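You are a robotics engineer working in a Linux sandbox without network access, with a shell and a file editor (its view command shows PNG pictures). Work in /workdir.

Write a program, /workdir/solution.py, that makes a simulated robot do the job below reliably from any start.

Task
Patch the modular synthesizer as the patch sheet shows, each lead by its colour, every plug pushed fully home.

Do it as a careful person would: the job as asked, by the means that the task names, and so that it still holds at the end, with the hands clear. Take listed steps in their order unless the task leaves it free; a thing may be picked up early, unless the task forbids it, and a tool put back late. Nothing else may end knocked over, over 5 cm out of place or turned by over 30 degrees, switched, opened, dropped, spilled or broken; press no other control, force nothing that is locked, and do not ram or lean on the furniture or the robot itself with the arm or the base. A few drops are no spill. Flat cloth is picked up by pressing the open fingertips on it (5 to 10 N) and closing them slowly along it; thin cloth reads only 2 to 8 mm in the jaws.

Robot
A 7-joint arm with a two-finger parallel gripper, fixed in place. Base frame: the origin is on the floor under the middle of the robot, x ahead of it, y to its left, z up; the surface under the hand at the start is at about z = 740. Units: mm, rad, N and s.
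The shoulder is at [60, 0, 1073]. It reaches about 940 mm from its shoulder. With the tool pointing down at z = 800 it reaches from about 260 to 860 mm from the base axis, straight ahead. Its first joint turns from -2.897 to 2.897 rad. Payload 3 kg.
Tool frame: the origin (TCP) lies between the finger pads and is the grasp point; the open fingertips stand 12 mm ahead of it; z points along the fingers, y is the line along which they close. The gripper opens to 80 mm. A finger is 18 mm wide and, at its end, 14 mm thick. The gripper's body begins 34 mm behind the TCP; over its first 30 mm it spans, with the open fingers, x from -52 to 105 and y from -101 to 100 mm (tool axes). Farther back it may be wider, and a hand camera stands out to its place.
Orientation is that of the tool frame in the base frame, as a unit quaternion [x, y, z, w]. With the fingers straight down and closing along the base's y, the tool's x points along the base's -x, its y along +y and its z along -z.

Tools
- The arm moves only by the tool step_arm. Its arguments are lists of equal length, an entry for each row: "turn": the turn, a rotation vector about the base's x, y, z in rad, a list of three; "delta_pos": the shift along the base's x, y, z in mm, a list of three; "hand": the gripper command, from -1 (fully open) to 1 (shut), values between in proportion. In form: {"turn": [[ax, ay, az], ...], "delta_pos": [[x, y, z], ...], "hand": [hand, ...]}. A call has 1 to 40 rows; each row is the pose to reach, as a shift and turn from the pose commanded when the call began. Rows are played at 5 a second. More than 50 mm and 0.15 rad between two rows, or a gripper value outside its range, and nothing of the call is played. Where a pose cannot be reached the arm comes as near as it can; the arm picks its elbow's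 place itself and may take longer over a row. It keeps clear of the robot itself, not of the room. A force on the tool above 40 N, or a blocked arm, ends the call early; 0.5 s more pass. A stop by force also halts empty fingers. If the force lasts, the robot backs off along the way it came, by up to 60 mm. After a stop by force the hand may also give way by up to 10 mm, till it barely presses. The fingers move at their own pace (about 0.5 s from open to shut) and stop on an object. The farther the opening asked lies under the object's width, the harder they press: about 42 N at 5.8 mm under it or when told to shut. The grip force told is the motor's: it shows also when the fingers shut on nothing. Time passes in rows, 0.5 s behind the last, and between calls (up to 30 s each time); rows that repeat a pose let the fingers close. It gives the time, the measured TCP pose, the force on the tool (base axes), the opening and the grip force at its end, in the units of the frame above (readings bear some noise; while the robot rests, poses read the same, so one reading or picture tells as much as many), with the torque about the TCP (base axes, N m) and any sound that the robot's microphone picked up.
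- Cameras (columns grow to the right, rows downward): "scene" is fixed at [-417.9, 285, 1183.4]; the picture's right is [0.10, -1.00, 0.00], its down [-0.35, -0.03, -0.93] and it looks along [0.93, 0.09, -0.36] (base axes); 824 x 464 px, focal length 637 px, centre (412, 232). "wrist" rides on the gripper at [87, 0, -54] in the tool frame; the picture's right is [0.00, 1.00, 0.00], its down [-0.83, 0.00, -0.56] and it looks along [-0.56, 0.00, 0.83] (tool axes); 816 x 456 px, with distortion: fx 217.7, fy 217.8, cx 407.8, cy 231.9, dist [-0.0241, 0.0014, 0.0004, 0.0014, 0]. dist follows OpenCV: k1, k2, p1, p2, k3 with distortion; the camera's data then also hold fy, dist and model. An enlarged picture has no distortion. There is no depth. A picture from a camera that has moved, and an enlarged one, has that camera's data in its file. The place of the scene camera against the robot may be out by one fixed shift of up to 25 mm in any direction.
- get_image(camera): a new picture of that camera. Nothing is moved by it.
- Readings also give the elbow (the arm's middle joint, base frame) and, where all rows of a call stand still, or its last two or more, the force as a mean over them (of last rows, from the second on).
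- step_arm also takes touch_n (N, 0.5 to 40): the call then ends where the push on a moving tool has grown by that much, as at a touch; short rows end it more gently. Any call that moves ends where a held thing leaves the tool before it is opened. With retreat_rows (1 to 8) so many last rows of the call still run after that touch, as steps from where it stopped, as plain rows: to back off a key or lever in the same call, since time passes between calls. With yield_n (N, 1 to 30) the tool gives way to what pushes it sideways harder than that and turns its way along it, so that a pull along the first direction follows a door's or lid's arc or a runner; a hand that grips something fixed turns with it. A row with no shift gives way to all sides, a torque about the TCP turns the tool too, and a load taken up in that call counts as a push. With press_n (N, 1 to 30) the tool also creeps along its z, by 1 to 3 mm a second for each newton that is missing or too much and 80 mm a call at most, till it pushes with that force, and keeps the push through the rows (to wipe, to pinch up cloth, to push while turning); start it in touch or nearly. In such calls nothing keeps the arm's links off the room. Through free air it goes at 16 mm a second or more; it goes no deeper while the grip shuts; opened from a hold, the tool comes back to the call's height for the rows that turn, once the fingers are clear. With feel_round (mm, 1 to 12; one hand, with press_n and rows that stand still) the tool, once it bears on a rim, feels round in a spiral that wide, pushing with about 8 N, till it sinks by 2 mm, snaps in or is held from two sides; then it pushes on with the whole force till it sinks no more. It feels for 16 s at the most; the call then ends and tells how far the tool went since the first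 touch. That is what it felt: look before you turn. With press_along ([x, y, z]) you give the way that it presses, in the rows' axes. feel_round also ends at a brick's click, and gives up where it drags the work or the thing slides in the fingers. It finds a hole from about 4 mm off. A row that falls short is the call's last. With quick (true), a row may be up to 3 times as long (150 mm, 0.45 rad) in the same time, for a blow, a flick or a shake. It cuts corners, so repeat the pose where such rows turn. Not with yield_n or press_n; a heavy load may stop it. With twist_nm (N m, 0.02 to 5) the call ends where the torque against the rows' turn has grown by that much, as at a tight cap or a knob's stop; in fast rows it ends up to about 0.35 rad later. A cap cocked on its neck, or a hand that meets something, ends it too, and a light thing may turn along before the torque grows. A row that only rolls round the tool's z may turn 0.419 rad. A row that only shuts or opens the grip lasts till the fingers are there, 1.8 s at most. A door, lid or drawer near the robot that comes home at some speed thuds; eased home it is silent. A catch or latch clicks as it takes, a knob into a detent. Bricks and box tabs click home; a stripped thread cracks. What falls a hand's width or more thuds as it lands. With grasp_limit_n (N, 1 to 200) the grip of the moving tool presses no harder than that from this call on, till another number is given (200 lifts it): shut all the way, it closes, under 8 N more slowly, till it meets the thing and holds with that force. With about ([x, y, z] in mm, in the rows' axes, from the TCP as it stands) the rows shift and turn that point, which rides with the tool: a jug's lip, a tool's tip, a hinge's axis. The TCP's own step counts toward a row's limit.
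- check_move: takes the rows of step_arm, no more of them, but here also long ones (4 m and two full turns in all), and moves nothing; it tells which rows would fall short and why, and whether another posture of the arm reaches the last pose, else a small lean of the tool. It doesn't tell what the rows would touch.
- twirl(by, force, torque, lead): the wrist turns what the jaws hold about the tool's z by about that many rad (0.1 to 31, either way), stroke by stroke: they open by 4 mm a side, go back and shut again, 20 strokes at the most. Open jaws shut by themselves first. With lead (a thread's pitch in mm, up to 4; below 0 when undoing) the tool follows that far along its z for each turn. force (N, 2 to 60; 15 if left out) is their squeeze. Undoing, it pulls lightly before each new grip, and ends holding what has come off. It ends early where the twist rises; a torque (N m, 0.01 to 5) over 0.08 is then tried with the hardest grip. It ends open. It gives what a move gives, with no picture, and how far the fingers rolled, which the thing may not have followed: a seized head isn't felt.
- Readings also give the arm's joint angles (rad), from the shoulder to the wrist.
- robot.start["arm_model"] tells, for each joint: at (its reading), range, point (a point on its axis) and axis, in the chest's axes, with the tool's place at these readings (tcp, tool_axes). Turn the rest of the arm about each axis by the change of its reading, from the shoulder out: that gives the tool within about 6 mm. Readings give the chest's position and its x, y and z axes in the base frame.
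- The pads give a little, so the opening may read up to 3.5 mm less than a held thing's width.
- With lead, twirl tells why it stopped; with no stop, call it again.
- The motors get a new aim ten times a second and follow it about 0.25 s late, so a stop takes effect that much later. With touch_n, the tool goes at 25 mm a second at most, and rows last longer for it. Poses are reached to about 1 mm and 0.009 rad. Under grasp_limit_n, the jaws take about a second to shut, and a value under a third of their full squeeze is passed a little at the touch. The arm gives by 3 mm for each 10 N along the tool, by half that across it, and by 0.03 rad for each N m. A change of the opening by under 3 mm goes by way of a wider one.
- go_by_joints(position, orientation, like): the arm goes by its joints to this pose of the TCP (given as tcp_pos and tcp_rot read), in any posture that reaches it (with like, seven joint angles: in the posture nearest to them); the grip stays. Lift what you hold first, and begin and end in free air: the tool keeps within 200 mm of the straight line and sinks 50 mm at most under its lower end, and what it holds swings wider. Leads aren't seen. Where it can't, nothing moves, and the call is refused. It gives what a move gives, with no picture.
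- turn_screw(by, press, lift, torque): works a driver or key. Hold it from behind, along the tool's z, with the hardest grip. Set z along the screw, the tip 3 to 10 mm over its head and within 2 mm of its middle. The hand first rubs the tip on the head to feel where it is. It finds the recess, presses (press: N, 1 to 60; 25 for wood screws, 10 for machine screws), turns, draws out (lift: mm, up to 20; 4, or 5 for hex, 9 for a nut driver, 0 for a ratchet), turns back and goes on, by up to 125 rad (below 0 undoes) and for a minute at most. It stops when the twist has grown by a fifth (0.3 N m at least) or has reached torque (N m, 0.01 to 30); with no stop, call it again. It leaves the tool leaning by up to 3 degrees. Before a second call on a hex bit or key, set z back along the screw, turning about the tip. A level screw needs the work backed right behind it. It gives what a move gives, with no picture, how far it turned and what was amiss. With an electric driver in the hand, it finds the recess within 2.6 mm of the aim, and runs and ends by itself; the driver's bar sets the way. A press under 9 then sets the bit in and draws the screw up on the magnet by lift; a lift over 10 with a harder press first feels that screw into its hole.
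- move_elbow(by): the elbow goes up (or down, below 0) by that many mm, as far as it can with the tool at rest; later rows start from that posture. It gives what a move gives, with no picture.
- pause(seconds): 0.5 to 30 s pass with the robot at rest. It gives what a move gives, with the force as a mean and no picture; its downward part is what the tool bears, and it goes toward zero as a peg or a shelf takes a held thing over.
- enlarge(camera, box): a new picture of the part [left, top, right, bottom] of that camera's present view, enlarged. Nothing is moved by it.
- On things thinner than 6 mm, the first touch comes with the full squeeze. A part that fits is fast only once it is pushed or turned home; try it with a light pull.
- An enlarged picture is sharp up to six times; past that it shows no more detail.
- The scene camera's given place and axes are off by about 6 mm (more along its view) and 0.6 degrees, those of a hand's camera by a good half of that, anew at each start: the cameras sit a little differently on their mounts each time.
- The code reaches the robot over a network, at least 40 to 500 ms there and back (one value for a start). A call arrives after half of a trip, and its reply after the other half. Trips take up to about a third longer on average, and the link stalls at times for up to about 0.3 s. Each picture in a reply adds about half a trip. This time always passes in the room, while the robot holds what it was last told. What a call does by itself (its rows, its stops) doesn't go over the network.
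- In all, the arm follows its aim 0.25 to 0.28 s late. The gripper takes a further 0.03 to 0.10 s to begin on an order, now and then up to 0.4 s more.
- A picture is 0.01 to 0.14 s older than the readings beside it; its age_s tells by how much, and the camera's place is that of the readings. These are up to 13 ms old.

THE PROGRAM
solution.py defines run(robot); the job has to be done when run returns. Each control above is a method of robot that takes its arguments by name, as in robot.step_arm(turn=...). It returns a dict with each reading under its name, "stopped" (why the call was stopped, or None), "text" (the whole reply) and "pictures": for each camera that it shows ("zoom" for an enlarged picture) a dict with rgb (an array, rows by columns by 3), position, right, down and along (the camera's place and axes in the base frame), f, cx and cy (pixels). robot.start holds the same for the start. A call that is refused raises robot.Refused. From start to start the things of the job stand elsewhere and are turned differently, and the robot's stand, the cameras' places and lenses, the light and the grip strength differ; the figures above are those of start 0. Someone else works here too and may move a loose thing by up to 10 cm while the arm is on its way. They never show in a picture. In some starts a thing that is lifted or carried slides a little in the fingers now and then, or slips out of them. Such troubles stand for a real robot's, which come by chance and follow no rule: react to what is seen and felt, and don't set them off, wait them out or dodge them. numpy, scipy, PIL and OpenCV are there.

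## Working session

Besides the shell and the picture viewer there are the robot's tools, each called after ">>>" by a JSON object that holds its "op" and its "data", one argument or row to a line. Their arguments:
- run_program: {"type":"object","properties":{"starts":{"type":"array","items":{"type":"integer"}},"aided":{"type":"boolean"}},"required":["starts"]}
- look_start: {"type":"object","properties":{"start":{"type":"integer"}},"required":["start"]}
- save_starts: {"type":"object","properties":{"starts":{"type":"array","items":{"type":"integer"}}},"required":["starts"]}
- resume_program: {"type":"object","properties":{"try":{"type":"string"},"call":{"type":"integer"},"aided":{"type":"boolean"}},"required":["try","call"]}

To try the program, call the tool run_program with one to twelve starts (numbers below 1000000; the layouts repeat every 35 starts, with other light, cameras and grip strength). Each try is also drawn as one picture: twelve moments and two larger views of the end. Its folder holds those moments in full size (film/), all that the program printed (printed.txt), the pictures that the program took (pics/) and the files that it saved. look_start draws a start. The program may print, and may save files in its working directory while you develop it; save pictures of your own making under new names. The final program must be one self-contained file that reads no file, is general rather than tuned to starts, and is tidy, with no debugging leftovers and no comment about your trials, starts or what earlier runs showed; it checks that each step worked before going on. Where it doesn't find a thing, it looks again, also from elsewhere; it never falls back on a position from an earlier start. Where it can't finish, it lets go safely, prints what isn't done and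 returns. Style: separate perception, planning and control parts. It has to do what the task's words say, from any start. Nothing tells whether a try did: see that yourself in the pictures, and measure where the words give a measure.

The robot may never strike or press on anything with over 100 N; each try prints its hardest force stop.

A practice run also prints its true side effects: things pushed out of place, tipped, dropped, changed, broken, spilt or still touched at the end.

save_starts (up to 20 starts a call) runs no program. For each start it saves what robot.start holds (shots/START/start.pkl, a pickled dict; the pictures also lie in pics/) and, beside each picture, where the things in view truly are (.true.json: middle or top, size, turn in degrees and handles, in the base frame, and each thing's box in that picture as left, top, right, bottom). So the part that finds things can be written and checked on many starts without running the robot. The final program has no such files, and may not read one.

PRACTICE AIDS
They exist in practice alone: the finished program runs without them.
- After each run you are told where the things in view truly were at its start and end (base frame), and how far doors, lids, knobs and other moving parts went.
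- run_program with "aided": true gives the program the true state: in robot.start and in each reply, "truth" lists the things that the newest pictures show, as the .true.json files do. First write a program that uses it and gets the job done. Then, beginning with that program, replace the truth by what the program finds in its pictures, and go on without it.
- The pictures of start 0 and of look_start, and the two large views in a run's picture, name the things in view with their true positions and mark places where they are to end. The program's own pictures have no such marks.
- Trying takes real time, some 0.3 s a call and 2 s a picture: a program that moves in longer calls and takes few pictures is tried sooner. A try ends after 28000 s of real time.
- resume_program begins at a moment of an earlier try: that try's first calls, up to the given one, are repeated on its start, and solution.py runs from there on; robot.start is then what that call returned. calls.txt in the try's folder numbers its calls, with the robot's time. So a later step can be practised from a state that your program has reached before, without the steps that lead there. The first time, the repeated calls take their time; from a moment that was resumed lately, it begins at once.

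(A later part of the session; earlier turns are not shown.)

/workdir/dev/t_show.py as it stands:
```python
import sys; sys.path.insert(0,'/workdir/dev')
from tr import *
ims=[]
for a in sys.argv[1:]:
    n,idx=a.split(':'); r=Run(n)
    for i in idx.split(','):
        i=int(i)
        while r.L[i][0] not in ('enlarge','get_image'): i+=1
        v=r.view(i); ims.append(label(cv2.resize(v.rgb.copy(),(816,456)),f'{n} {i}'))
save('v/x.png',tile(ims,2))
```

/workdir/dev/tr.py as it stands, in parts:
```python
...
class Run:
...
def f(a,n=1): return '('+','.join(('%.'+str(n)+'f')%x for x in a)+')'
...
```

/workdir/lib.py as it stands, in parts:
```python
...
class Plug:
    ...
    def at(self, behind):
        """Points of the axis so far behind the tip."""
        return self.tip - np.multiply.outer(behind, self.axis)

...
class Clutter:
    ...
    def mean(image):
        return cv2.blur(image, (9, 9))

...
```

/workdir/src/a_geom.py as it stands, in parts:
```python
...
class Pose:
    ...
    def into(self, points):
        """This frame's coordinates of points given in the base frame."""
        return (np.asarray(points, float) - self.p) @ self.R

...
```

View /workdir/v/x.png

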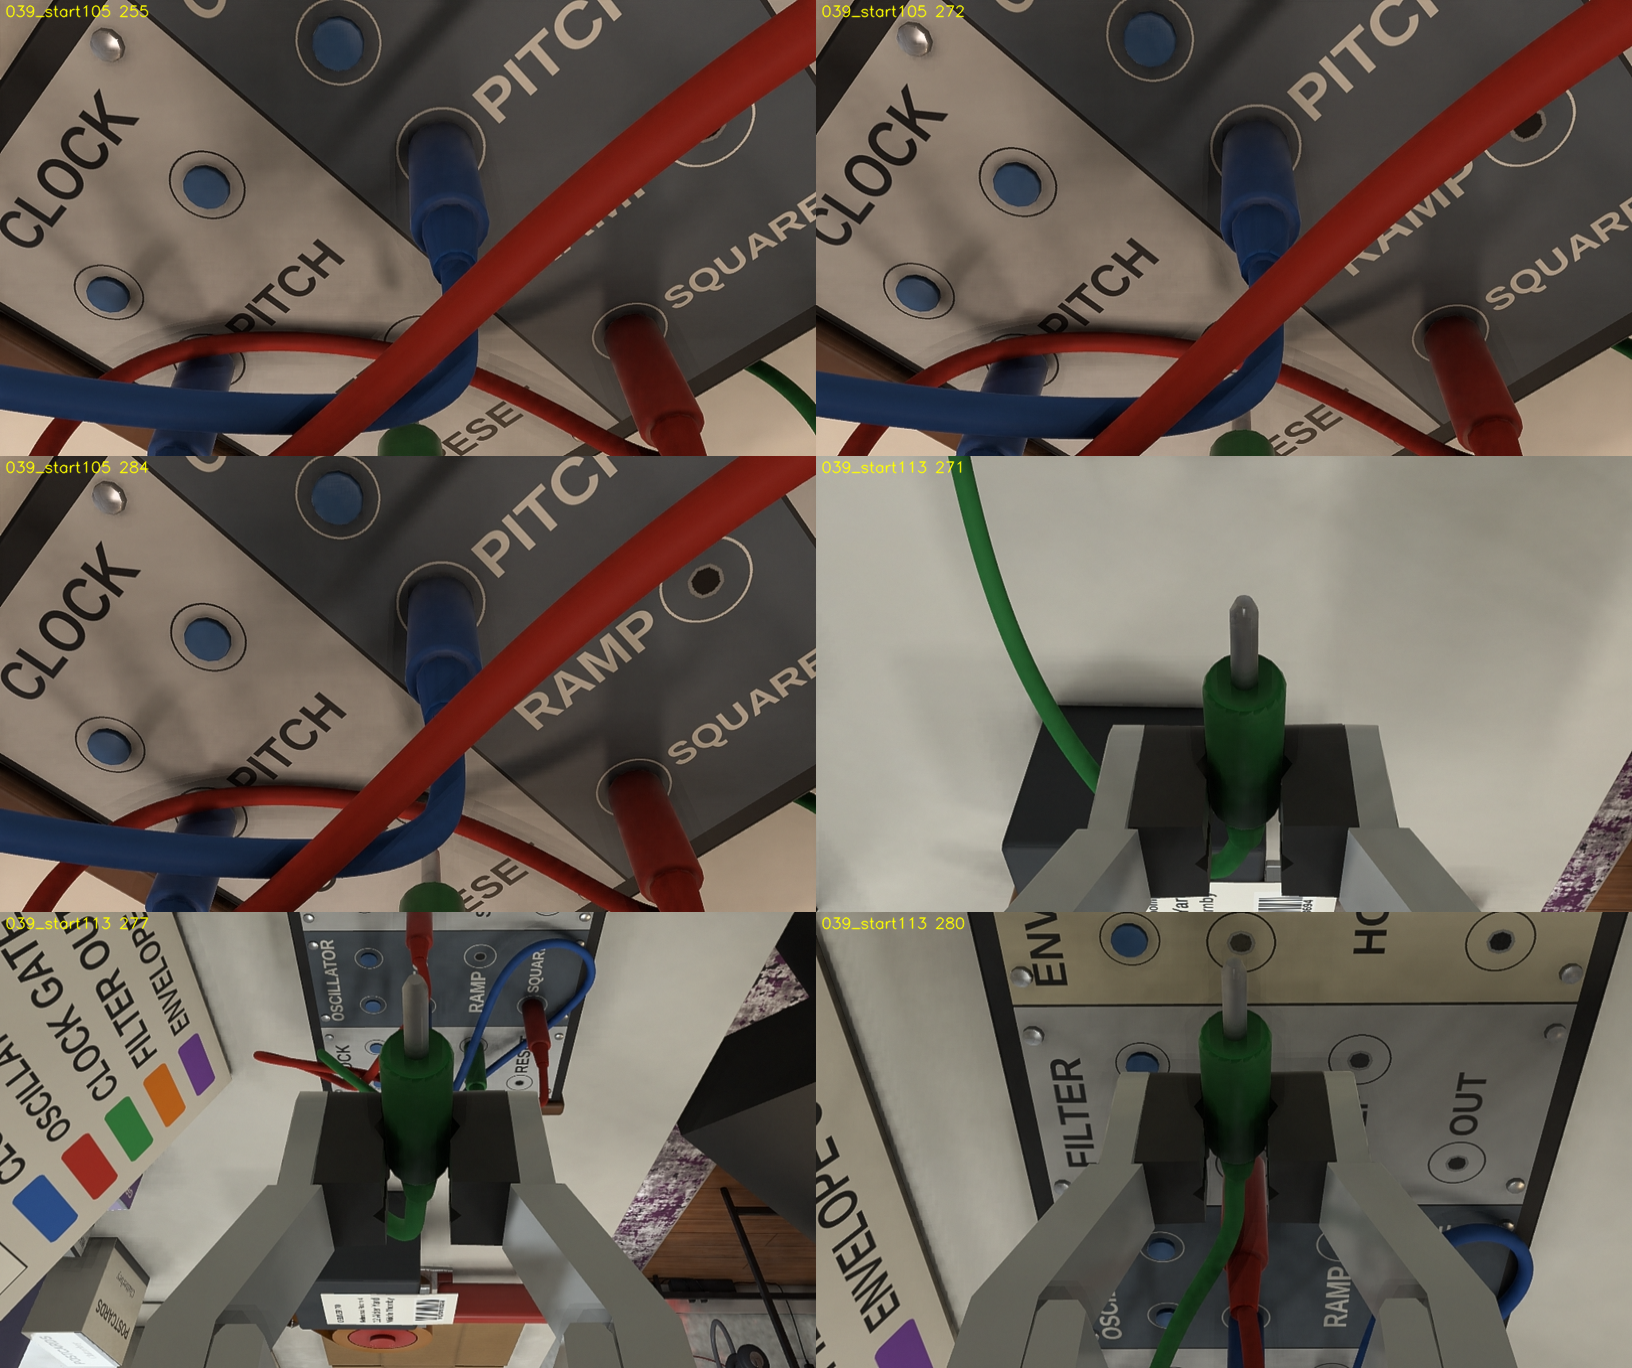

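```bash
cd /workdir && python3 dev/calls.py 039_start109 511-545 | grep -v -E "enlarge|get_image" | cut -c1-170; echo; python3 dev/calls.py 039_start115 110-136 345-356 515-524| grep -v -E "enlarge|get_image" | cut -c1-170; python3 dev/t_show.py 039_start109:520,524,535 039_start115:124,129,347
```

```text
511 t1393 r3 d(0,0,12) h1.00 lim=200.0 -> (212.1,-69.5,-24.8) y-44 z(-9,5) F(0,0,-0) g9.8/26  |o(0.1,0.2,10.4)t90 z757
512 t1406 r25 d(2,25,138) h1.00 touch=3.5 -> (214.8,-44.1,113.8) y-180 z(-0,-0) F(-0,-0,-0) g9.8/26  |o(-0.5,0.2,9.8)t100 z896
515 t1409 r3 d(-1,0,-65) h1.00  -> (214.7,-43.1,48.4) y-179 z(19,0) F(0,-0,0) g9.8/26  |o(-0.3,0.3,10.0)t81 z831
516 t1410 r1 d(0,0,0) h1.00 lim=6.0 -> (213.7,-43.2,48.2) y-179 z(19,0) F(0,-0,0) g10.4/7  |o(-0.5,-0.3,9.9)t81 z831
517 t1417 r26 d(-32,-0,-19) h1.00 touch=12.0 -> (180.9,-44.0,29.5) y-179 z(-0,-0) F(-0,0,-1) g10.4/7  |o(-0.8,-0.2,10.5)t100 z811
518 t1418 r2 d(8,0,0) h1.00 lim=200.0 -> (188.0,-43.7,29.3) y-179 z(-0,-0) F(-1,-0,-0) g9.6/28  |o(-0.9,-0.1,10.3)t100 z811
519 t1432 r18 d(-206,-4,120) h1.00 touch=3.5 -> (-16.1,-48.2,150.3) y-89 z(-0,5) F(0,1,-0) g9.7/28  |o(-0.4,-0.5,10.4)t95 z932
521 t1435 r6 d(0,8,-102) h1.00  -> (-15.9,-40.7,47.9) y-90 z(-2,4) F(0,-1,0) g9.8/28  |o(-0.2,-0.2,9.9)t95 z830
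524 t1439 r5 d(0,-0,-13) h1.00  -> (-16.0,-41.3,34.6) y-89 z(-2,-10) F(0,0,0) g9.8/28  |o(-0.4,0.3,9.7)t109 z817
525 t1441 r6 d(-1,0,-17) h1.00 touch=12.0 -> (-16.5,-40.4,20.8) y-89 z(-1,-10) F(1,0,3) g9.8/28  |o(-0.3,0.4,9.9)t109 z803
526 t1443 r9 d(0,0,-17) h1.00 touch=16.6 -> (-15.9,-40.3,17.2) y-90 z(-2,-10) F(1,-1,4) g9.8/28 stopped in row 6:  |o(-0.7,0.2,9.2)t101 z800
527 t1444 r1 d(0,0,0) h1.00 lim=6.0 -> (-16.5,-40.1,17.2) y-90 z(-2,-10) F(1,-1,4) g10.2/8  |o(0.2,0.4,8.4)t101 z801
528 t1446 r1 d(0,0,0) h1.00 lim=200.0 -> (-16.9,-40.4,17.5) y-89 z(-1,-10) F(2,1,3) g9.4/28  |o(-0.2,0.0,8.6)t101 z801
529 t1448 r7 d(0,0,-13) h1.00 touch=24.6 -> (-16.4,-39.9,16.8) y-90 z(-1,-10) F(1,-4,9) g9.4/28 stopped in row 7:  |o(-0.3,-0.3,8.9)t100 z800
530 t1450 r7 d(0,0,28) h1.00  -> (-16.2,-40.4,44.1) y-90 z(-1,-10) F(0,0,0) g9.4/28  |o(-0.7,-0.0,8.1)t100 z828
532 t1459 r8 d(0,-30,155) h1.00 touch=3.5 -> (-17.9,-69.8,198.7) y-90 z(-0,0) F(0,-0,-0) g9.4/28  |o(-0.3,-0.6,8.7)t90 z982
534 t1468 r8 d(0,30,-155) h1.00 touch=3.5 -> (-15.8,-39.2,43.3) y-90 z(-2,-10) F(0,0,-0) g9.4/28  |o(-0.2,-0.5,8.4)t100 z827
537 t1470 r2 d(1,-11,-8) h1.00  -> (-15.8,-50.9,35.7) y-90 z(-2,-10) F(1,-0,-1) g9.4/27  |o(-0.5,-0.4,8.7)t100 z819
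538 t1472 r6 d(0,0,-9) h1.00 touch=2.5 -> (-15.5,-51.0,26.8) y-90 z(-2,-10) F(1,-0,0) g9.4/28  |o(-0.7,-0.1,8.8)t100 z810
539 t1477 r17 d(11,11,0) h1.00 touch=6.0 -> (-5.2,-40.2,27.2) y-90 z(-2,-10) F(-0,-1,-1) g9.4/28  |o(-0.0,0.3,9.4)t100 z810
540 t1479 r5 d(-11,-0,7) h1.00  -> (-15.8,-39.7,34.2) y-90 z(-2,-10) F(-1,0,-1) g9.4/28  |o(-0.1,0.3,8.3)t100 z818
541 t1481 r6 d(-1,-1,-17) h1.00 touch=12.0 -> (-16.6,-41.0,17.7) y-90 z(-2,-10) F(0,0,2) g9.4/28  |o(-0.8,0.3,8.7)t100 z801
542 t1484 r7 d(0,0,-14) h1.00 touch=17.6 -> (-16.4,-40.3,17.2) y-90 z(-1,-10) F(-0,-1,5) g9.4/28 stopped in row 6:  |o(-0.6,-0.3,8.2)t100 z801
543 t1485 r1 d(0,0,0) h1.00 lim=6.0 -> (-16.5,-40.5,17.4) y-90 z(-1,-10) F(-1,0,4) g10.3/7  |o(-0.2,0.4,8.5)t99 z801
544 t1487 r1 d(0,0,0) h1.00 lim=200.0 -> (-16.4,-40.2,17.3) y-90 z(-2,-10) F(-0,-0,4) g9.9/28  |o(-0.5,-0.3,8.3)t100 z801
545 t1489 r7 d(0,0,-13) h1.00 touch=24.5 -> (-16.2,-39.9,17.1) y-90 z(-1,-10) F(-1,1,5) g9.9/28 stopped in row 7:  |o(-0.1,-0.0,8.2)t99 z801


111 t253 r5 d(1,1,-11) h1.00  -> (-82.2,-0.1,35.0) y90 z(-4,-9) F(-0,-0,0) g9.8/29  |b(8.8,0.3,7.8)t63 z817
112 t254 r6 d(0,0,-17) h1.00 touch=12.0 -> (-81.9,1.7,20.1) y90 z(-4,-9) F(0,-1,3) g9.8/29  |b(8.2,-0.1,7.0)t67 z803
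113 t257 r8 d(0,0,-16) h1.00 touch=16.6 -> (-81.5,2.0,16.5) y90 z(-4,-9) F(0,0,2) g9.7/29 stopped in row 8:  |b(8.6,0.2,6.3)t78 z800
114 t258 r1 d(0,0,0) h1.00 lim=6.0 -> (-82.2,1.5,16.1) y90 z(-5,-9) F(0,-2,3) g10.4/7  |b(8.3,0.2,6.0)t77 z800
115 t259 r1 d(0,0,0) h1.00 lim=200.0 -> (-81.9,1.7,16.1) y90 z(-4,-9) F(1,-1,4) g9.7/29  |b(8.1,-0.1,6.0)t77 z800
116 t261 r6 d(0,0,-12) h1.00 touch=24.2 -> (-81.8,1.9,15.8) y90 z(-4,-9) F(0,-8,24) g9.7/29  |b(7.9,-0.2,6.8)t78 z799
117 t263 r13 d(-10,2,145) h1.00 touch=3.5 -> (-81.8,1.1,16.6) y90 z(-5,-9) F(1,0,1) g9.7/28 stopped in row 1:  |b(8.1,0.6,6.5)t78 z800
118 t264 r5 d(0,0,6) h1.00  -> (-82.4,0.2,21.5) y90 z(-4,-9) F(-0,-1,0) g9.7/29  |b(8.2,0.5,6.3)t78 z805
119 t266 r5 d(0,0,6) h1.00  -> (-81.6,-0.1,27.5) y90 z(-4,-9) F(0,1,0) g9.7/29  |b(7.9,0.5,6.4)t78 z811
120 t268 r5 d(0,0,6) h1.00  -> (-82.0,0.5,33.6) y90 z(-4,-9) F(-0,-0,0) g9.7/29  |b(8.0,0.1,6.5)t78 z817
121 t269 r5 d(0,0,6) h1.00  -> (-81.5,1.0,39.1) y90 z(-4,-9) F(-0,0,-0) g9.7/29  |b(8.3,0.3,6.9)t78 z822
122 t270 r1 d(0,0,-36) h1.00  -> (-82.5,0.1,15.9) y90 z(-5,-10) F(1,-2,6) g9.7/29 stopped in row 1:  |b(7.5,-0.1,5.8)t80 z800
123 t277 r7 d(-1,-2,134) h1.00 touch=3.5 -> (-82.5,-2.6,149.2) y90 z(-4,-10) F(-1,-0,0) g9.7/29  |b(8.1,-0.6,6.1)t80 z933
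125 t280 r9 d(-10,4,0) h1.00 touch=3.5 -> (-93.0,1.5,150.5) y45 z(-10,-4) F(-0,-1,-0) g9.7/29  |b(8.5,0.3,6.3)t80 z934
127 t283 r6 d(2,3,-105) h1.00  -> (-90.5,3.8,44.7) y45 z(-4,-2) F(-1,-0,-0) g9.7/29  |b(8.5,0.4,6.1)t85 z829
130 t285 r5 d(-2,-2,-15) h1.00  -> (-92.3,2.0,31.2) y45 z(0,5) F(-0,0,-0) g9.7/29  |b(8.1,-0.2,5.9)t94 z817
131 t287 r6 d(1,1,-17) h1.00 touch=12.0 -> (-91.7,3.0,14.8) y45 z(0,5) F(1,-1,5) g9.7/29  |b(7.9,0.0,6.5)t94 z800
132 t289 r8 d(0,0,-15) h1.00 touch=15.2 -> (-90.9,3.4,14.5) y45 z(1,4) F(-1,-2,4) g9.7/28 stopped in row 5:  |b(8.1,-0.4,6.2)t93 z800
133 t290 r1 d(0,0,0) h1.00 lim=6.0 -> (-91.1,3.6,14.7) y45 z(0,5) F(-0,-0,2) g10.1/7  |b(8.1,-0.1,6.3)t93 z800
134 t291 r1 d(0,0,0) h1.00 lim=200.0 -> (-90.9,3.4,14.6) y45 z(0,5) F(0,-1,4) g9.7/28  |b(8.1,-0.4,6.2)t93 z800
135 t294 r8 d(0,0,-15) h1.00 touch=24.3 -> (-90.7,3.1,14.6) y45 z(0,5) F(0,-3,6) g9.7/29 stopped in row 8:  |b(8.3,0.3,6.2)t93 z800
136 t296 r7 d(0,0,26) h1.00  -> (-91.4,3.8,39.9) y45 z(0,5) F(-0,-0,0) g9.7/28  |b(8.1,0.3,6.5)t93 z825

345 t888 r4 d(0,0,0) h1.00 touch=3.5 -> (-114.1,-16.8,150.7) y45 z(0,0) F(0,-0,0) g10.0/29  |g(-1.1,-0.5,14.8)t1 z927
347 t890 r5 d(-1,-0,-95) h1.00  -> (-114.0,-17.0,55.3) y45 z(2,1) F(1,0,0) g10.0/28  |g(-0.6,0.0,14.4)t1 z832
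350 t893 r5 d(2,1,-10) h1.00  -> (-112.8,-14.8,45.7) y45 z(2,1) F(-1,0,1) g10.0/29  |g(-1.1,-0.5,14.8)t1 z822
351 t894 r6 d(-1,0,-17) h1.00 touch=12.0 -> (-114.4,-14.9,32.0) y45 z(2,1) F(1,-3,10) g10.0/29  |g(-0.9,-0.3,14.1)t1 z809
352 t896 r10 d(0,0,-18) h1.00 touch=10.3 -> (-114.4,-14.5,30.1) y45 z(2,1) F(0,1,3) g10.0/29 stopped in row 5:  |g(-1.2,-0.0,14.2)t1 z807
353 t898 r1 d(0,0,0) h1.00 lim=6.0 -> (-114.6,-14.9,30.1) y45 z(2,1) F(1,1,3) g10.5/7  |g(-0.8,-0.1,14.2)t1 z807
354 t899 r1 d(0,0,0) h1.00 lim=200.0 -> (-114.5,-15.0,30.1) y45 z(2,1) F(-0,-0,4) g10.2/29  |g(-0.8,-0.2,14.2)t1 z807
355 t902 r9 d(0,0,-17) h1.00 touch=24.0 -> (-114.6,-14.6,30.0) y45 z(2,2) F(-2,-0,3) g10.2/29 stopped in row 9:  |g(-1.1,0.2,14.1)t2 z807
356 t904 r6 d(0,0,25) h1.00  -> (-114.6,-15.5,52.1) y45 z(2,1) F(-0,-0,0) g10.2/29  |g(-1.2,0.4,14.2)t1 z829

515 t1302 r5 d(1,1,-11) h1.00  -> (151.7,-12.1,42.5) y-136 z(-2,-3) F(1,-0,1) g10.4/28  |p(3.7,0.1,13.9)t1 z820
516 t1304 r6 d(1,0,-17) h1.00 touch=12.0 -> (153.1,-11.7,30.1) y-136 z(-2,-3) F(-1,-3,10) g10.4/29  |p(3.9,-0.2,13.5)t1 z808
517 t1306 r9 d(0,0,-18) h1.00 touch=10.0 -> (153.5,-11.0,29.3) y-136 z(-2,-3) F(-0,-1,4) g10.4/29 stopped in row 5:  |p(3.7,-0.3,13.7)t3 z807
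518 t1307 r1 d(0,0,0) h1.00 lim=6.0 -> (153.2,-11.4,29.4) y-136 z(-2,-3) F(-1,-0,3) g10.6/8  |p(4.2,-0.3,13.8)t2 z807
519 t1309 r1 d(0,0,0) h1.00 lim=200.0 -> (153.4,-11.3,29.3) y-136 z(-3,-3) F(-1,-1,3) g10.2/30  |p(4.3,-0.3,13.7)t2 z807
520 t1311 r9 d(0,0,-17) h1.00 touch=25.0 -> (154.6,-10.1,25.8) y-136 z(-2,-3) F(2,1,3) g10.2/29 stopped in row 9:  |p(6.4,-0.3,10.3)t2 z807
521 t1314 r7 d(0,0,28) h1.00  -> (153.2,-11.7,53.0) y-136 z(-3,-3) F(-1,-1,-0) g10.2/29  |p(5.2,-0.3,10.5)t1 z834
524 t1315 r2 d(-8,-9,-8) h1.00  -> (145.7,-19.5,45.4) y-136 z(-3,-3) F(-0,-0,-0) g10.2/29  |p(5.4,0.0,9.9)t1 z827
```

```bash
cd /workdir && cat dev/tlist.py; sed -n 1,200p src/d_plug.py
```

```text
_TRACE_F=['calibrate','spot_plugs','measure_loose','plan_grasp','plan_roll','measure_held','plan_laying']
_TRACE_M=['survey','seek_panel','look_for_plugs','find_grasp','lower_round','close_on','carry','pull_clear','leave_plug','stand_upright','line_up','press_home','plug_in','overlook','inspect','unplug','find_hole','sweep_round','look_at_held','lay_out','put_down']
_QUIET=['lower_round','look_at_held','press_home','spot_plugs','measure_loose','measure_held','plug_in','seek_panel','survey','find_grasp','plan_roll']

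# ======================================================================================
# Perception: plugs
# ======================================================================================


@dataclass
class Plug:
    tip: np.ndarray
    axis: np.ndarray            # the way the pin points
    support: float = 0.0        # the share of its outline that the pictures show

    def at(self, behind):
        """Points of the axis so far behind the tip."""
        return self.tip - np.multiply.outer(behind, self.axis)

    @property
    def middle(self):
        return self.at(PLUG_MIDDLE)

    def out_of(self, pose):
        return Plug(pose.out(self.tip), pose.R @ self.axis, self.support)

    def within(self, pose):
        return Plug(pose.into(self.tip), self.axis @ pose.R, self.support)


@dataclass
class Clutter:
    """What lies about a plug: points of leads, and other plugs."""
    points: np.ndarray
    plugs: list


def plug_outline(plug, eye):
    """The plug's outline seen from `eye`: points, points just outside them, and their part's name."""
    towards = eye - plug.middle
    near = unit(towards - plug.axis * (towards @ plug.axis))
    side = np.cross(plug.axis, near)
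    distance = towards @ near
    points, outside, parts = [], [], []

    def flank(part, behind, radius):
        lean = np.clip(radius / distance, -1, 1) * np.ones_like(behind)
        for sign in (-1, 1):
            out = np.outer(lean, near) + np.outer(sign * np.sqrt(1 - lean ** 2), side)
            points.append(plug.at(behind) + out * np.reshape(radius, (-1, 1)))
            outside.append(out)
            parts.extend([part] * len(behind))

    def rim(part, behind, radius, way, angles):
        centre = plug.at(behind)
        view = unit(eye - centre)
        tilt = way * view @ plug.axis
        bulge = -np.sign(tilt) * near
        points.append(centre + radius * (np.outer(np.cos(angles), bulge) + np.outer(np.sin(angles), side)))
        ahead = unit(way * plug.axis - view * tilt)
        out = np.outer(np.cos(angles), ahead) + np.outer(abs(tilt) * np.sin(angles), side)
        outside.append(out / np.linalg.norm(out, axis=1, keepdims=True))
        parts.extend([part] * len(angles))

    def crease(behind, radius, angles):
        if unit(plug.at(behind) - eye) @ plug.axis > -0.05:
            seen = "crease"
        else:
            seen = "hidden"
        points.append(plug.at(behind) + radius * (np.outer(np.cos(angles), near) + np.outer(np.sin(angles), side)))
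        outside.append(np.outer(np.cos(angles), plug.axis) + np.outer(0.6 * np.sin(angles), side))
        parts.extend([seen] * len(angles))

    flank("barrel", np.linspace(PIN_LENGTH + 1.5, BARREL_END - 1.5, 24), BARREL_RADIUS)
    flank("tail", np.linspace(BARREL_END + 3, PLUG_LENGTH - 1.5, 4), np.interp(np.linspace(3, 8.5, 4), (0, 10), TAIL_RADII))
    flank("pin", np.linspace(2.5, 9.0, 6), PIN_RADIUS)
    rim("front", PIN_LENGTH + 0.1, BARREL_RADIUS - 0.3, 1, np.radians([-58, -50, -42, -34, -27, 27, 34, 42, 50, 58]))
    rim("back", BARREL_END - 0.1, BARREL_RADIUS - 0.3, -1, np.radians([-62, -55, 55, 62]))
    for behind, radius, _ in CREASES:
        crease(behind, radius, np.radians(np.linspace(-28, 28, 7)))
    return np.vstack(points), np.vstack(outside), np.array(parts)


def find_edges(view, shade, plug, reach):
    """Searches across the expected outline, by colour, or within a short reach by contrast.

    Gives the edges' pixels, the outline's normals there, and how clear each edge is.
    """
    points, outside, parts = plug_outline(plug, view.pose.p)
    pixels = view.project(points)
    normals = view.project(points + 0.1 * outside) - pixels
    normals /= np.linalg.norm(normals, axis=1, keepdims=True) + 1e-9
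    scale = float(view.scale(plug.middle))
    span = max(reach * scale, 1.6)
    offsets = np.arange(-np.ceil(span * 2), np.ceil(span * 2) + 1) / 2
    line = pixels[:, None] + offsets[None, :, None] * normals[:, None]
    step = normals[:, None]
    metal, creased = parts == "pin", parts == "crease"
    wide = max(1.0, 0.4 * scale)
    fall = pick(shade, line - wide * step) - pick(shade, line + wide * step)
    if reach > 1.0:
        strength = np.where(metal[:, None], 0.0, fall) / 0.3
    else:
        image = view.rgb.astype(np.float32)
        strength = np.linalg.norm(pick(image, line + 0.8 * step) - pick(image, line - 0.8 * step), axis=-1)
        coloured = pick(shade, pixels - max(2.0, 1.2 * scale) * normals) - pick(shade, pixels + max(2.0, 1.2 * scale) * normals)
        strength *= ((metal | (coloured > 0.3)) / np.clip(0.14 * pick(image, line).mean((1, 2)), 6.0, 14.0))[:, None]
    if creased.any():
        across = max(1.2, 0.55 * scale) * step[creased]
        before, at, after = (np.log(pick(view.rgb, line[creased] + k * across).max(-1) + 8.0) for k in (-1, 0, 1))
        strength[creased] = ((before + after) / 2 - at) / 0.03
    strength = ndimage.gaussian_filter1d(strength, 1.0, axis=1) * (1 - 0.4 * (offsets / offsets[-1]) ** 2)
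    best = np.clip(strength.argmax(1), 1, len(offsets) - 2)
    rows = np.arange(len(best))
    left, peak, right = (strength[rows, best + k] for k in (-1, 0, 1))
    shift = offsets[best] + 0.25 * (left - right) / np.minimum(left - 2 * peak + right, -1e-6)
    clear = (peak > 1) & (peak >= left) & (peak >= right) & view.shows(pixels, span + 2)
    return pixels + np.where(clear, shift, 0.0)[:, None] * normals, normals, clear & (parts != "hidden")


def fit_plug(views, shades, plug, prior, reaches=(4.0, 2.5, 1.5, 0.7, 0.4)):
    """Fits the plug's outline to the pictures; `prior` gives further residuals of a pose."""
    for reach in reaches:
        edges = [find_edges(view, shade, plug, reach) for view, shade in zip(views, shades)]
        across = axes(plug.axis, np.roll(plug.axis, 1) + [0.3, -0.2, 0.1])[:, :2]
        start = plug

        def moved(x):
            axis = unit(start.axis + across @ x[3:] / 20)
            return Plug(start.middle + x[:3] + axis * PLUG_MIDDLE, axis)

        def misses(trial):
            return np.concatenate([((view.project(plug_outline(trial, view.pose.p)[0]) - pixels) * normals).sum(1)[clear]
                                   / view.scale(start.middle) for view, (pixels, normals, clear) in zip(views, edges)])

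        fit = least_squares(lambda x: np.r_[misses(moved(x)), prior(moved(x)), 0.003 * x], np.zeros(5),
                            loss="soft_l1", f_scale=reach / 6, max_nfev=8)
        plug = moved(fit.x)
    showing = sum(np.sum(plug_outline(plug, view.pose.p)[2] != "hidden") for view in views)
    plug.support = float(np.sum(np.abs(misses(plug)) < 0.45) / showing)
    return plug



def plug_likeness(view, shade, middles, ways):
    """How well plugs with these middles and axes would explain a colour map: up to 1."""
    side = np.cross(ways, view.pose.p - middles)
    side /= np.linalg.norm(side, axis=-1, keepdims=True) + 1e-9

    def coloured(along, across):
        places = np.array(list(itertools.product(along, across)), float)
        points = middles[:, None] + places[:, :1] * ways[:, None] + places[:, 1:] * side[:, None]
        return view.sample(shade, points).mean(1)

    barrel, tail = coloured((-11, -5, 5, 11), (-3.5, 0, 3.5)), coloured((-17, -21, -26), (0,))
    beside = 0.7 * coloured((-9, 0, 9), (-8, 8)) + 0.3 * coloured((-22,), (-6.5, 6.5))
    return barrel * (0.65 + 0.35 * tail) - 0.8 * beside - 0.6 * coloured((19, 24), (0,))


def best_two(values):
    """The second best of what several views say, so that two agree and the rest may be blind."""
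    return np.sort(values, axis=0)[-min(2, len(values))]


def colour_seeds(views, shades, table, around, reach, heights):
    """Points near `around` where two views show a spot of colour as wide as a plug, the fullest first."""
    seeds, fullness = [], []
    for height in heights:
        grid = plane_grid(flat_pose(around[0], around[1], table + height, 0.0), reach, reach, 2.0)
        plans = [view.sample(shade, grid) for view, shade in zip(views, shades)]
        full = best_two([cv2.GaussianBlur(plan, (0, 0), 1.5) - 0.6 * cv2.GaussianBlur(plan, (0, 0), 6.0) for plan in plans])
        seeds.append(grid[full > 0.33])
        fullness.append(full[full > 0.33])
    return np.vstack(seeds)[np.argsort(-np.concatenate(fullness))]


def spot_plugs(views, shades, seeds, floor):
    """Rough poses of loose plugs with their middles at seeds; `floor` gives the height under a point."""
    ways = np.array([heading(yaw) * np.cos(dip) - UP * np.sin(dip)
                     for dip in np.radians([-30, -15, 0, 15, 30, 50, 72]) for yaw in np.radians(np.arange(0, 360, 12))])
    above = np.repeat([seed[2] - floor(seed) for seed in seeds], len(ways))
    middles, ways = np.repeat(seeds, len(ways), axis=0), np.tile(ways, (len(seeds), 1))
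    hovering = above + np.minimum(25 * ways[:, 2], -16 * ways[:, 2]) - 5.5
    middles, ways, hovering = middles[hovering > -7], ways[hovering > -7], hovering[hovering > -7]
    if not len(middles):
        return []
    scores = best_two([plug_likeness(view, shade, middles, ways) for view, shade in zip(views, shades)])
    scores -= 0.1 * np.abs(ways[:, 2]) + np.clip(hovering / 100, 0, 0.15)
    pixels = [view.project(middles) for view in views]
    plugs = []
    while scores.max() > 0.45 and len(plugs) < 4:
        best = scores.argmax()
        plugs.append(Plug(middles[best] + ways[best] * PLUG_MIDDLE, ways[best]))
        for view, seen in zip(views, pixels):
            line = view.project(plugs[-1].at(np.linspace(10, 48, 12)))
            scores[cKDTree(line).query(seen)[0] < 6 * view.scale(middles[best])] = 0
    return plugs


def measure_loose(views, shades, plug, floor):
    """Refines a loose plug's pose; it does not sink into what it lies on, and is inclined to rest on it."""
    def resting(trial):
        above = trial.at(np.array([PIN_LENGTH, BARREL_END]))[:, 2] - floor - BARREL_RADIUS
```

```bash
cd /workdir && cat dev/trace.py | head -70; cat dev/calls.py; ls dev
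```

```text
import functools as _ft, copy as _cp, traceback as _tb
_REC=[None]
def _plain(v):
    if isinstance(v,Plug): return ('Plug',v.tip.copy(),v.axis.copy(),v.support)
    if isinstance(v,Pose): return ('Pose',v.p.copy(),v.R.copy())
    if isinstance(v,Grasp): return ('Grasp',_plain(v.pose),v.opening,_plain(v.held),v.grounded,v.cost)
    if isinstance(v,View): return ('View',getattr(v,'idx',None))
    if isinstance(v,(list,tuple)): return [_plain(x) for x in v]
    if isinstance(v,np.ndarray): return v.copy() if v.size<200 else None
    if isinstance(v,dict): return dict(v)
    if isinstance(v,(int,float,str,bool,np.floating,np.integer)): return v
    return None
def _short(v,P=None):
    if isinstance(v,Plug): return f"P{fmt(v.tip if np.abs(v.tip).max()<200 or P is None else P.into(v.tip))}{np.round(v.axis if np.abs(v.tip).max()<200 or P is None else v.axis@P.R,2).tolist()}s{v.support:.2f}".replace(' ','').replace('s0.00','').replace('-0.0,','0,').replace('0.0,','0,')
    if isinstance(v,Grasp): return f"G(c{v.cost:.1f},o{v.opening:.0f},roll{np.degrees(v.pose.R[2,1]):.0f},pitch{np.degrees(v.pose.R[2,0]):.0f},{_short(v.held)})"
    if isinstance(v,Pose): return fmt(P.into(v.p)) if P else fmt(v.p)
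    if isinstance(v,(list,tuple)): return '['+' '.join(_short(x,P) for x in v if not isinstance(x,View))+']'
    if isinstance(v,np.ndarray): return fmt(v) if v.size<10 else '#'
    if isinstance(v,(float,np.floating)): return '%.2f'%v
    if isinstance(v,dict): return str(v)
    return str(v) if v is None or isinstance(v,(int,str,np.integer)) else ''
_JOB=[None]
def _wrap(f,name,method):
    @_ft.wraps(f)
    def g(*a,**k):
        if method: _JOB[0]=a[0]
        J=_JOB[0]; n0=len(_REC[0].log); res='EXC'
        try:
            res=f(*a,**k); return res
        finally:
            P=J.room.panel if J and J.room else None
            st=dict(name=name,n0=n0,n1=len(_REC[0].log),args=_plain(a[1:] if method else a),res=_plain(res),held=_plain(J.held) if J else None,panel=_plain(P),mount=J.camera.mount.copy(),gains=J.gains,plugged=dict(J.room.plugged) if P else {},sheet=_plain(J.room.sheet) if P else None,aim=_plain(J.arm.aim),opening=J.arm.opening,others=J.room.others.data if P and name=='survey' else None,sightings=_cp.deepcopy(J.sightings),lead=J.lead,failed=_plain(J.failed),brink=_plain(J.room.brink) if P else None)
            _REC[0].trace.append(st)
            if name not in _QUIET and not (name=='carry' and res is None) and not (name=='leave_plug' and len(_REC[0].log)-n0==2): print(f"#{_REC[0].calls} t{J.arm.reading['time']:.0f} {name}",*([J.lead] if name in ('line_up','close_on','unplug') else []),*[x for x in a if isinstance(x,(str,int,np.integer))],'->',_short(res,P),*(['| held',_short(J.held),'gap',J.arm.gap,'F',fmt(J.arm.force)] if method and J.held else []))
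    return g
for _n in _TRACE_F: globals()[_n]=_wrap(globals()[_n],_n,False)
for _n in _TRACE_M: setattr(Patcher,_n,_wrap(getattr(Patcher,_n),_n,True))
_vi=View.__init__
def _vinit(s,picture,mount=None):
    _vi(s,picture,mount); s.idx=len(_REC[0].log)-1
View.__init__=_vinit
_run=run
def run(robot):
    robot=Recorder(robot); _REC[0]=robot
    try: _run(robot)
    finally:
        robot.save()
        J=_JOB[0]; print('\n'*1000+' '*3000); print('RESULT',len(J.room.plugged) if J and J.room else None,'t',J.arm.reading['time'])
import sys,pickle; sys.path.insert(0,'/workdir/dev'); sys.path.insert(0,'/workdir')
import numpy as np
from scipy.spatial.transform import Rotation as Ro
run=sys.argv[1]
import glob; L=[x for p in sorted(glob.glob(f'/workdir/runs/{run}/log*.pkl')) for x in pickle.load(open(p,'rb'))]; T=pickle.load(open(f'/workdir/runs/{run}/trace.pkl','rb'))
P=[t['panel'] for t in T if t['panel']][0]; p0,R0=P[1],P[2]
def f(a,n=1): return '('+','.join(('%.'+str(n)+'f')%x for x in a)+')'
skip=('time','tcp_pos','tcp_rot','contact_force','moment','finger_gap','finger_force','joint angles','elbow','chest position','chest axes',"joints allow a turn about the tool's z of",'mean force','force stops so far','stops so far')
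short={'grasp_limit_n':'lim','touch_n':'touch'}
for rng in sys.argv[2:]:
  a,b=map(int,rng.split('-'))
  for i in range(a,min(b+1,len(L))):
    n,k,o,dt=L[i]
    if 'tcp_pos' not in o: print(i,n); continue
    Rw=Ro.from_quat(o['tcp_rot']).as_matrix(); R=R0.T@Rw
    opts=' '.join(f"{short.get(x,x)}={np.round(v,1)}" for x,v in k.items() if x not in('turn','delta_pos','hand','camera','box'))
    extra=[l[:34].replace('the force on the','') for l in o['text'].split('\n') if l.split(':')[0] not in skip]
    s=f"{i} t{o['time']:.0f}"
    if n=='step_arm': s+=f" r{len(k['hand'])} d{f(np.array(k['delta_pos'][-1])@R0,0)} h{k['hand'][-1]:.2f}"
    else: s+=' '+n
    s+=f" {opts} -> {f((np.array(o['tcp_pos'])-p0)@R0)} y{np.degrees(np.arctan2(R[1,0],R[0,0])):.0f} z{f(np.degrees(R[:2,2]),0)} F{f(np.array(o['contact_force'])@R0,0)} g{o['finger_gap']}/{o['finger_force']:.0f} {' '.join(extra)}"
    s+=' '+' '.join(f"|{t['name'][0]}{f((np.array(t['centre'])-o['tcp_pos'])@Rw)}t{t['tilt']} z{t['centre'][2]:.0f}" for t in o.get('truth',[]) if 'plug' in t['name'] and np.linalg.norm(np.array(t['centre'])-o['tcp_pos'])<32)
    print(s)
  print()
_state.py
b.sh
base.py
build.sh
cal10.pkl
cal13.pkl
cal19.pkl
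cal20.pkl
cal23.pkl
cal30.pkl
cal33.pkl
cal4.pkl
cal8.pkl
cal9.pkl
calb10.pkl
calb11.pkl
calb19.pkl
calb20.pkl
calb27.pkl
calb30.pkl
calb33.pkl
calb8.pkl
calls.py
e1.py
e2.py
e3.py
e4.py
e5.py
e6.py
e7.py
off.py
p.sh
rec.py
resume.py
rough.json
s.py
sheet10.pkl
sheet13.pkl
sheet19.pkl
sheet20.pkl
sheet23.pkl
sheet30.pkl
sheet33.pkl
sheet4.pkl
sheet8.pkl
sheet9.pkl
src_1745
src_1835
src_bak_020
sub.py
surf.pkl
sv.py
t_40.py
t_cal.py
t_cal2.py
t_cal3.py
t_chk.py
t_cl.py
t_cm.py
t_col.py
t_edge.py
t_g.py
t_gap.py
t_grasp.py
t_h2.py
t_h3.py
t_h4.py
t_h5.py
t_h6.py
t_held.py
t_held2.py
t_ins.py
t_ins2.py
t_j.py
t_lay.py
t_look.py
t_map.py
t_map2.py
t_mv.py
t_p.py
t_panel.py
t_pics.py
t_pin.py
t_pin2.py
t_pins.py
t_plan.py
t_pull.py
t_room.py
t_seat2.py
t_shape.py
t_sheet.py
t_sheet0.py
t_show.py
t_snap.py
t_spot.py
t_sup.py
t_surf.py
t_surf2.py
t_syn.py
t_track.py
t_view.py
t_view2.py
t_wall.py
t_z.py
tlist.py
tr.py
trace.py
truth.py
unused.py
util.py
x1.py
x2.py
x_land.py
x_pin.py
```

```bash
cd /workdir && cat > dev/t_roll.py <<'E'
from tr import *
import glob,os
def held_true(r,j,colour):
    pose=r.pose(j); t=min([t for t in r.L[j][2]['truth'] if t['name']==colour+' patch plug'],key=lambda t:np.linalg.norm(t['centre']-pose.p))
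    return pose.into(t['centre']),t['tilt']
for name in sys.argv[1:]:
    r=Run(name); print('==',name)
    for t in r.T:
        if t['name']!='stand_upright': continue
        rolls=[j for j in range(t['n0'],t['n1']) if r.L[j][1].get('touch_n')==12.0]
        if not rolls: continue
        j=rolls[0]
        mh=[u for u in r.T if u['name']=='look_at_held' and t['n0']<=u['n0']<j][-1]; h=mh['held']
        pr=[u for u in r.T if u['name']=='plan_roll' and t['n0']<=u['n0']<=j][-1]
        cs=[held_true(r,k,t['lead']) for k in (j-2,j-1)]+[held_true(r,k,t['lead']) for k in range(j-8,j-2) if 'tcp_pos' in r.L[k][2] and r.L[k][2]['finger_force']>15][-1:]
        c=np.mean([x[0] for x in cs],0); cb=h.at(25.0)
        R=r.pose(j-1).R; bt=np.degrees(np.arccos(-(R@h.axis)[2]))
        after=held_true(r,j,t['lead'])
        aim_end=r.L[j][1]['delta_pos'][-1]
        print(j,t['lead'][0],'wall',f(pr['res'][0][:2],0),'bel',f(cb[[0,2]]),f's{h.support:.2f} tilt{bt:.0f}','true',f(c[[0,2]]),'tilt',cs[1][1],'short by %.1f'%((cb-c)@h.axis),'| after',f(after[0][[0,2]]),after[1],'STOP' if r.L[j][2]['stopped'] else '','FAIL' if after[1]>30 else '')
E
python3 dev/t_roll.py 039_start113 039_start109 039_start115 039_start105 039_start110 039_start111
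```

```text
== 039_start113
37 b wall (-179,20) bel (10.7,10.3) s0.47 tilt78 true (11.4,8.3) tilt 80 short by -0.7 | after (2.4,13.7) 2  
102 b wall (-179,-45) bel (8.1,12.7) s0.47 tilt78 true (8.5,10.5) tilt 76 short by -0.0 | after (-1.2,16.0) 9  
131 r wall (-179,-45) bel (12.3,7.7) s0.47 tilt78 true (11.1,6.5) tilt 80 short by 1.2 | after (0.6,13.5) 10  
166 r wall (-179,-45) bel (11.3,8.7) s0.47 tilt78 true (10.3,7.8) tilt 80 short by 1.0 | after (1.7,12.0) 7  
199 g wall (-179,-45) bel (14.8,8.1) s0.47 tilt78 true (14.6,6.9) tilt 80 short by 0.2 | after (4.6,15.5) 4  
274 g wall (-179,20) bel (13.0,6.3) s0.47 tilt78 true (10.9,7.0) tilt 80 short by 2.1 | after (10.7,6.5) 90  FAIL
356 g wall (-179,-45) bel (10.8,8.1) s0.47 tilt78 true (10.5,6.9) tilt 81 short by 0.4 | after (5.3,8.0) 2  
387 o wall (179,-45) bel (9.6,11.4) s0.47 tilt79 true (7.8,11.0) tilt 80 short by 1.8 | after (-4.6,21.1) 10  
452 o wall (179,-45) bel (13.9,9.2) s0.47 tilt78 true (14.8,6.8) tilt 81 short by -0.7 | after (3.9,12.4) 5  
481 p wall (179,-45) bel (12.8,8.5) s0.47 tilt79 true (11.3,7.3) tilt 78 short by 1.5 | after (0.6,16.2) 2  
516 p wall (179,-45) bel (12.9,11.0) s0.47 tilt78 true (13.8,7.4) tilt 77 short by -1.0 | after (3.1,12.9) 6  
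== 039_start109
37 b wall (-179,20) bel (7.4,10.2) s0.47 tilt77 true (7.7,10.3) tilt 81 short by -0.3 | after (-0.5,12.8) 2  
73 b wall (-179,20) bel (8.0,9.5) s0.47 tilt72 true (9.5,9.0) tilt 74 short by -1.3 | after (3.8,10.8) 6  
102 r wall (-179,-45) bel (10.6,7.0) s0.47 tilt78 true (11.7,6.7) tilt 83 short by -1.0 | after (2.7,11.1) 4  
203 r wall (-179,-15) bel (8.3,9.0) s0.47 tilt83 true (-2.8,12.4) tilt 69 short by 11.5 | after (-2.6,12.3) 101  FAIL
214 r wall (-179,-45) bel (-1.4,12.1) s0.47 tilt78 true (-2.9,12.4) tilt 83 short by 1.6 | after (-8.4,11.3) 17  
247 r wall (-179,-45) bel (10.8,9.4) s0.47 tilt78 true (9.8,9.7) tilt 79 short by 1.0 | after (-0.8,16.0) 5  
278 g wall (-179,-45) bel (11.5,8.1) s0.47 tilt78 true (13.1,6.6) tilt 81 short by -1.7 | after (3.4,10.8) 3  
385 g wall (-179,-45) bel (3.9,14.9) s0.71 tilt50 true (4.1,14.5) tilt 54 short by 0.1 | after (-4.3,19.7) 6  
450 g wall (-179,-45) bel (12.0,8.3) s0.47 tilt78 true (13.3,7.2) tilt 80 short by -1.3 | after (4.5,12.3) 5  
479 o wall (179,-45) bel (13.1,7.3) s0.47 tilt78 true (12.8,6.8) tilt 80 short by 0.3 | after (3.8,14.3) 2  
517 o wall (179,-45) bel (2.1,9.7) s0.47 tilt78 true (-0.4,9.9) tilt 81 short by 2.6 | after (-0.8,10.5) 100  FAIL
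600 o wall (179,-45) bel (10.0,9.2) s0.47 tilt78 true (8.9,9.0) tilt 74 short by 1.1 | after (0.3,14.9) 5  
630 p wall (179,-45) bel (12.5,7.4) s0.47 tilt78 true (11.8,6.9) tilt 75 short by 0.6 | after (3.2,13.7) 3  
665 p wall (179,-45) bel (11.0,7.7) s0.47 tilt78 true (10.5,7.3) tilt 77 short by 0.5 | after (4.1,11.9) 1  
708 r wall (-179,-45) bel (10.7,9.6) s0.47 tilt78 true (11.3,9.2) tilt 82 short by -0.5 | after (-0.4,16.9) 4  
== 039_start115
38 b wall (-179,-45) bel (12.5,7.7) s0.47 tilt78 true (10.6,6.7) tilt 79 short by 1.9 | after (3.4,11.2) 0  
104 b wall (-179,-45) bel (16.3,4.5) s0.48 tilt21 true (8.3,7.7) tilt 71 short by -0.0 | after (8.0,7.9) 72  FAIL
201 b wall (-179,-45) bel (10.1,6.8) s0.55 tilt65 true (8.7,6.8) tilt 81 short by 1.3 | after (2.9,7.6) 6  
230 r wall (-179,-45) bel (13.0,8.1) s0.47 tilt78 true (10.9,7.0) tilt 79 short by 2.1 | after (2.2,12.6) 5  
265 r wall (-179,-45) bel (10.5,11.7) s0.47 tilt78 true (10.1,9.1) tilt 80 short by 0.6 | after (1.5,14.5) 4  
294 g wall (-179,-45) bel (12.1,8.3) s0.47 tilt78 true (11.7,7.0) tilt 86 short by 0.6 | after (3.8,11.9) 2  
385 g wall (-179,-45) bel (8.5,14.0) s0.47 tilt76 true (9.4,10.6) tilt 78 short by -0.1 | after (-0.3,17.1) 5  
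414 o wall (179,20) bel (12.0,11.6) s0.47 tilt78 true (9.9,10.8) tilt 79 short by 2.1 | after (-2.1,19.9) 11  
479 o wall (179,-45) bel (11.9,9.2) s0.47 tilt78 true (11.4,6.2) tilt 73 short by 0.6 | after (5.6,10.4) 7  
508 p wall (179,-45) bel (13.5,8.6) s0.47 tilt78 true (12.5,6.6) tilt 80 short by 1.1 | after (3.3,13.9) 4  
558 p wall (179,-45) bel (12.2,9.4) s0.47 tilt78 true (12.3,7.1) tilt 81 short by -0.0 | after (3.1,12.9) 6  
== 039_start105
37 b wall (-179,-45) bel (13.2,7.6) s0.47 tilt78 true (14.1,6.4) tilt 80 short by -0.8 | after (6.2,13.5) 4  
72 b wall (-179,-45) bel (7.1,9.5) s0.47 tilt78 true (8.4,8.9) tilt 81 short by -1.2 | after (1.9,12.3) 3  
111 r wall (-179,-45) bel (11.7,9.2) s0.47 tilt78 true (12.7,8.5) tilt 85 short by -0.9 | after (2.5,16.3) 5  
176 r wall (-179,-45) bel (12.0,6.3) s0.47 tilt78 true (11.1,6.2) tilt 80 short by 0.9 | after (3.2,10.7) 1  
207 g wall (-179,-45) bel (11.9,8.1) s0.47 tilt78 true (11.0,8.7) tilt 81 short by 0.9 | after (1.1,15.9) 6  
313 g wall (-179,-45) bel (12.2,7.5) s0.47 tilt78 true (13.1,7.2) tilt 86 short by -0.9 | after (3.3,14.7) 1  
346 o wall (179,-15) bel (10.6,11.2) s0.47 tilt78 true (10.9,10.4) tilt 80 short by -0.3 | after (0.2,18.9) 8  
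418 o wall (179,-45) bel (13.6,7.9) s0.47 tilt78 true (14.0,7.2) tilt 80 short by -0.3 | after (2.9,15.6) 2  
447 p wall (179,-30) bel (13.4,7.7) s0.47 tilt78 true (13.6,7.0) tilt 80 short by -0.2 | after (3.5,15.9) 2  
483 p wall (179,-45) bel (12.0,6.0) s0.47 tilt78 true (10.6,7.2) tilt 80 short by 1.3 | after (1.6,12.2) 2  
== 039_start110
37 b wall (-179,20) bel (10.6,8.2) s0.47 tilt78 true (10.0,7.0) tilt 78 short by 0.6 | after (3.0,11.2) 1  
73 b wall (-179,20) bel (6.6,12.2) s0.47 tilt74 true (5.7,11.8) tilt 76 short by 1.0 | after (-3.7,17.0) 11  
104 r wall (-179,-45) bel (12.3,8.1) s0.47 tilt78 true (12.0,6.4) tilt 80 short by 0.3 | after (5.1,11.5) 2  
143 r wall (-179,-45) bel (10.2,8.3) s0.47 tilt78 true (9.1,6.9) tilt 78 short by 1.4 | after (5.3,9.5) 6  
172 g wall (-179,-45) bel (12.4,8.2) s0.47 tilt78 true (12.2,6.7) tilt 79 short by 0.2 | after (1.9,15.7) 6  
238 g wall (-179,-45) bel (10.9,10.9) s0.47 tilt78 true (10.7,9.7) tilt 80 short by 0.2 | after (1.6,14.9) 5  
269 o wall (179,-45) bel (12.1,7.7) s0.47 tilt78 true (11.8,6.8) tilt 80 short by 0.3 | after (4.2,11.6) 5  
304 o wall (179,-45) bel (11.7,7.6) s0.47 tilt78 true (11.1,6.5) tilt 81 short by 0.7 | after (2.7,12.8) 3  
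335 p wall (179,-30) bel (12.3,7.9) s0.47 tilt78 true (11.6,6.6) tilt 81 short by 0.8 | after (3.0,13.8) 3  
404 p wall (179,-45) bel (13.0,8.7) s0.47 tilt78 true (13.8,6.5) tilt 80 short by -0.7 | after (4.6,13.4) 4  
== 039_start111
62 b wall (-179,0) bel (8.4,9.6) s0.47 tilt78 true (8.0,8.5) tilt 83 short by 0.3 | after (-3.4,17.2) 10  
130 b wall (-179,-45) bel (13.1,7.3) s0.47 tilt78 true (12.6,6.4) tilt 79 short by 0.5 | after (4.3,13.0) 4  
161 r wall (-179,-45) bel (11.7,10.2) s0.47 tilt78 true (10.6,9.8) tilt 79 short by 1.1 | after (0.8,16.4) 5  
226 r wall (-179,-45) bel (13.4,6.6) s0.47 tilt78 true (13.0,6.9) tilt 85 short by 0.3 | after (3.2,13.5) 2  
255 g wall (-179,-45) bel (15.7,5.0) s0.47 tilt78 true (12.9,7.0) tilt 83 short by 2.6 | after (4.3,13.1) 3  
322 g wall (-179,-45) bel (13.4,7.6) s0.47 tilt78 true (12.6,7.1) tilt 80 short by 0.8 | after (4.1,13.4) 1  
355 o wall (179,-45) bel (12.1,8.1) s0.47 tilt78 true (13.0,6.7) tilt 81 short by -0.9 | after (3.8,14.3) 0  
390 o wall (179,-45) bel (10.2,9.7) s0.47 tilt78 true (9.5,8.5) tilt 80 short by 0.5 | after (-0.1,15.2) 5  
419 p wall (179,-30) bel (13.2,7.3) s0.47 tilt78 true (12.1,6.7) tilt 80 short by 1.1 | after (2.2,15.3) 5  
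488 p wall (179,-45) bel (13.2,7.3) s0.47 tilt78 true (12.5,6.7) tilt 80 short by 0.7 | after (3.8,13.9) 1  
```

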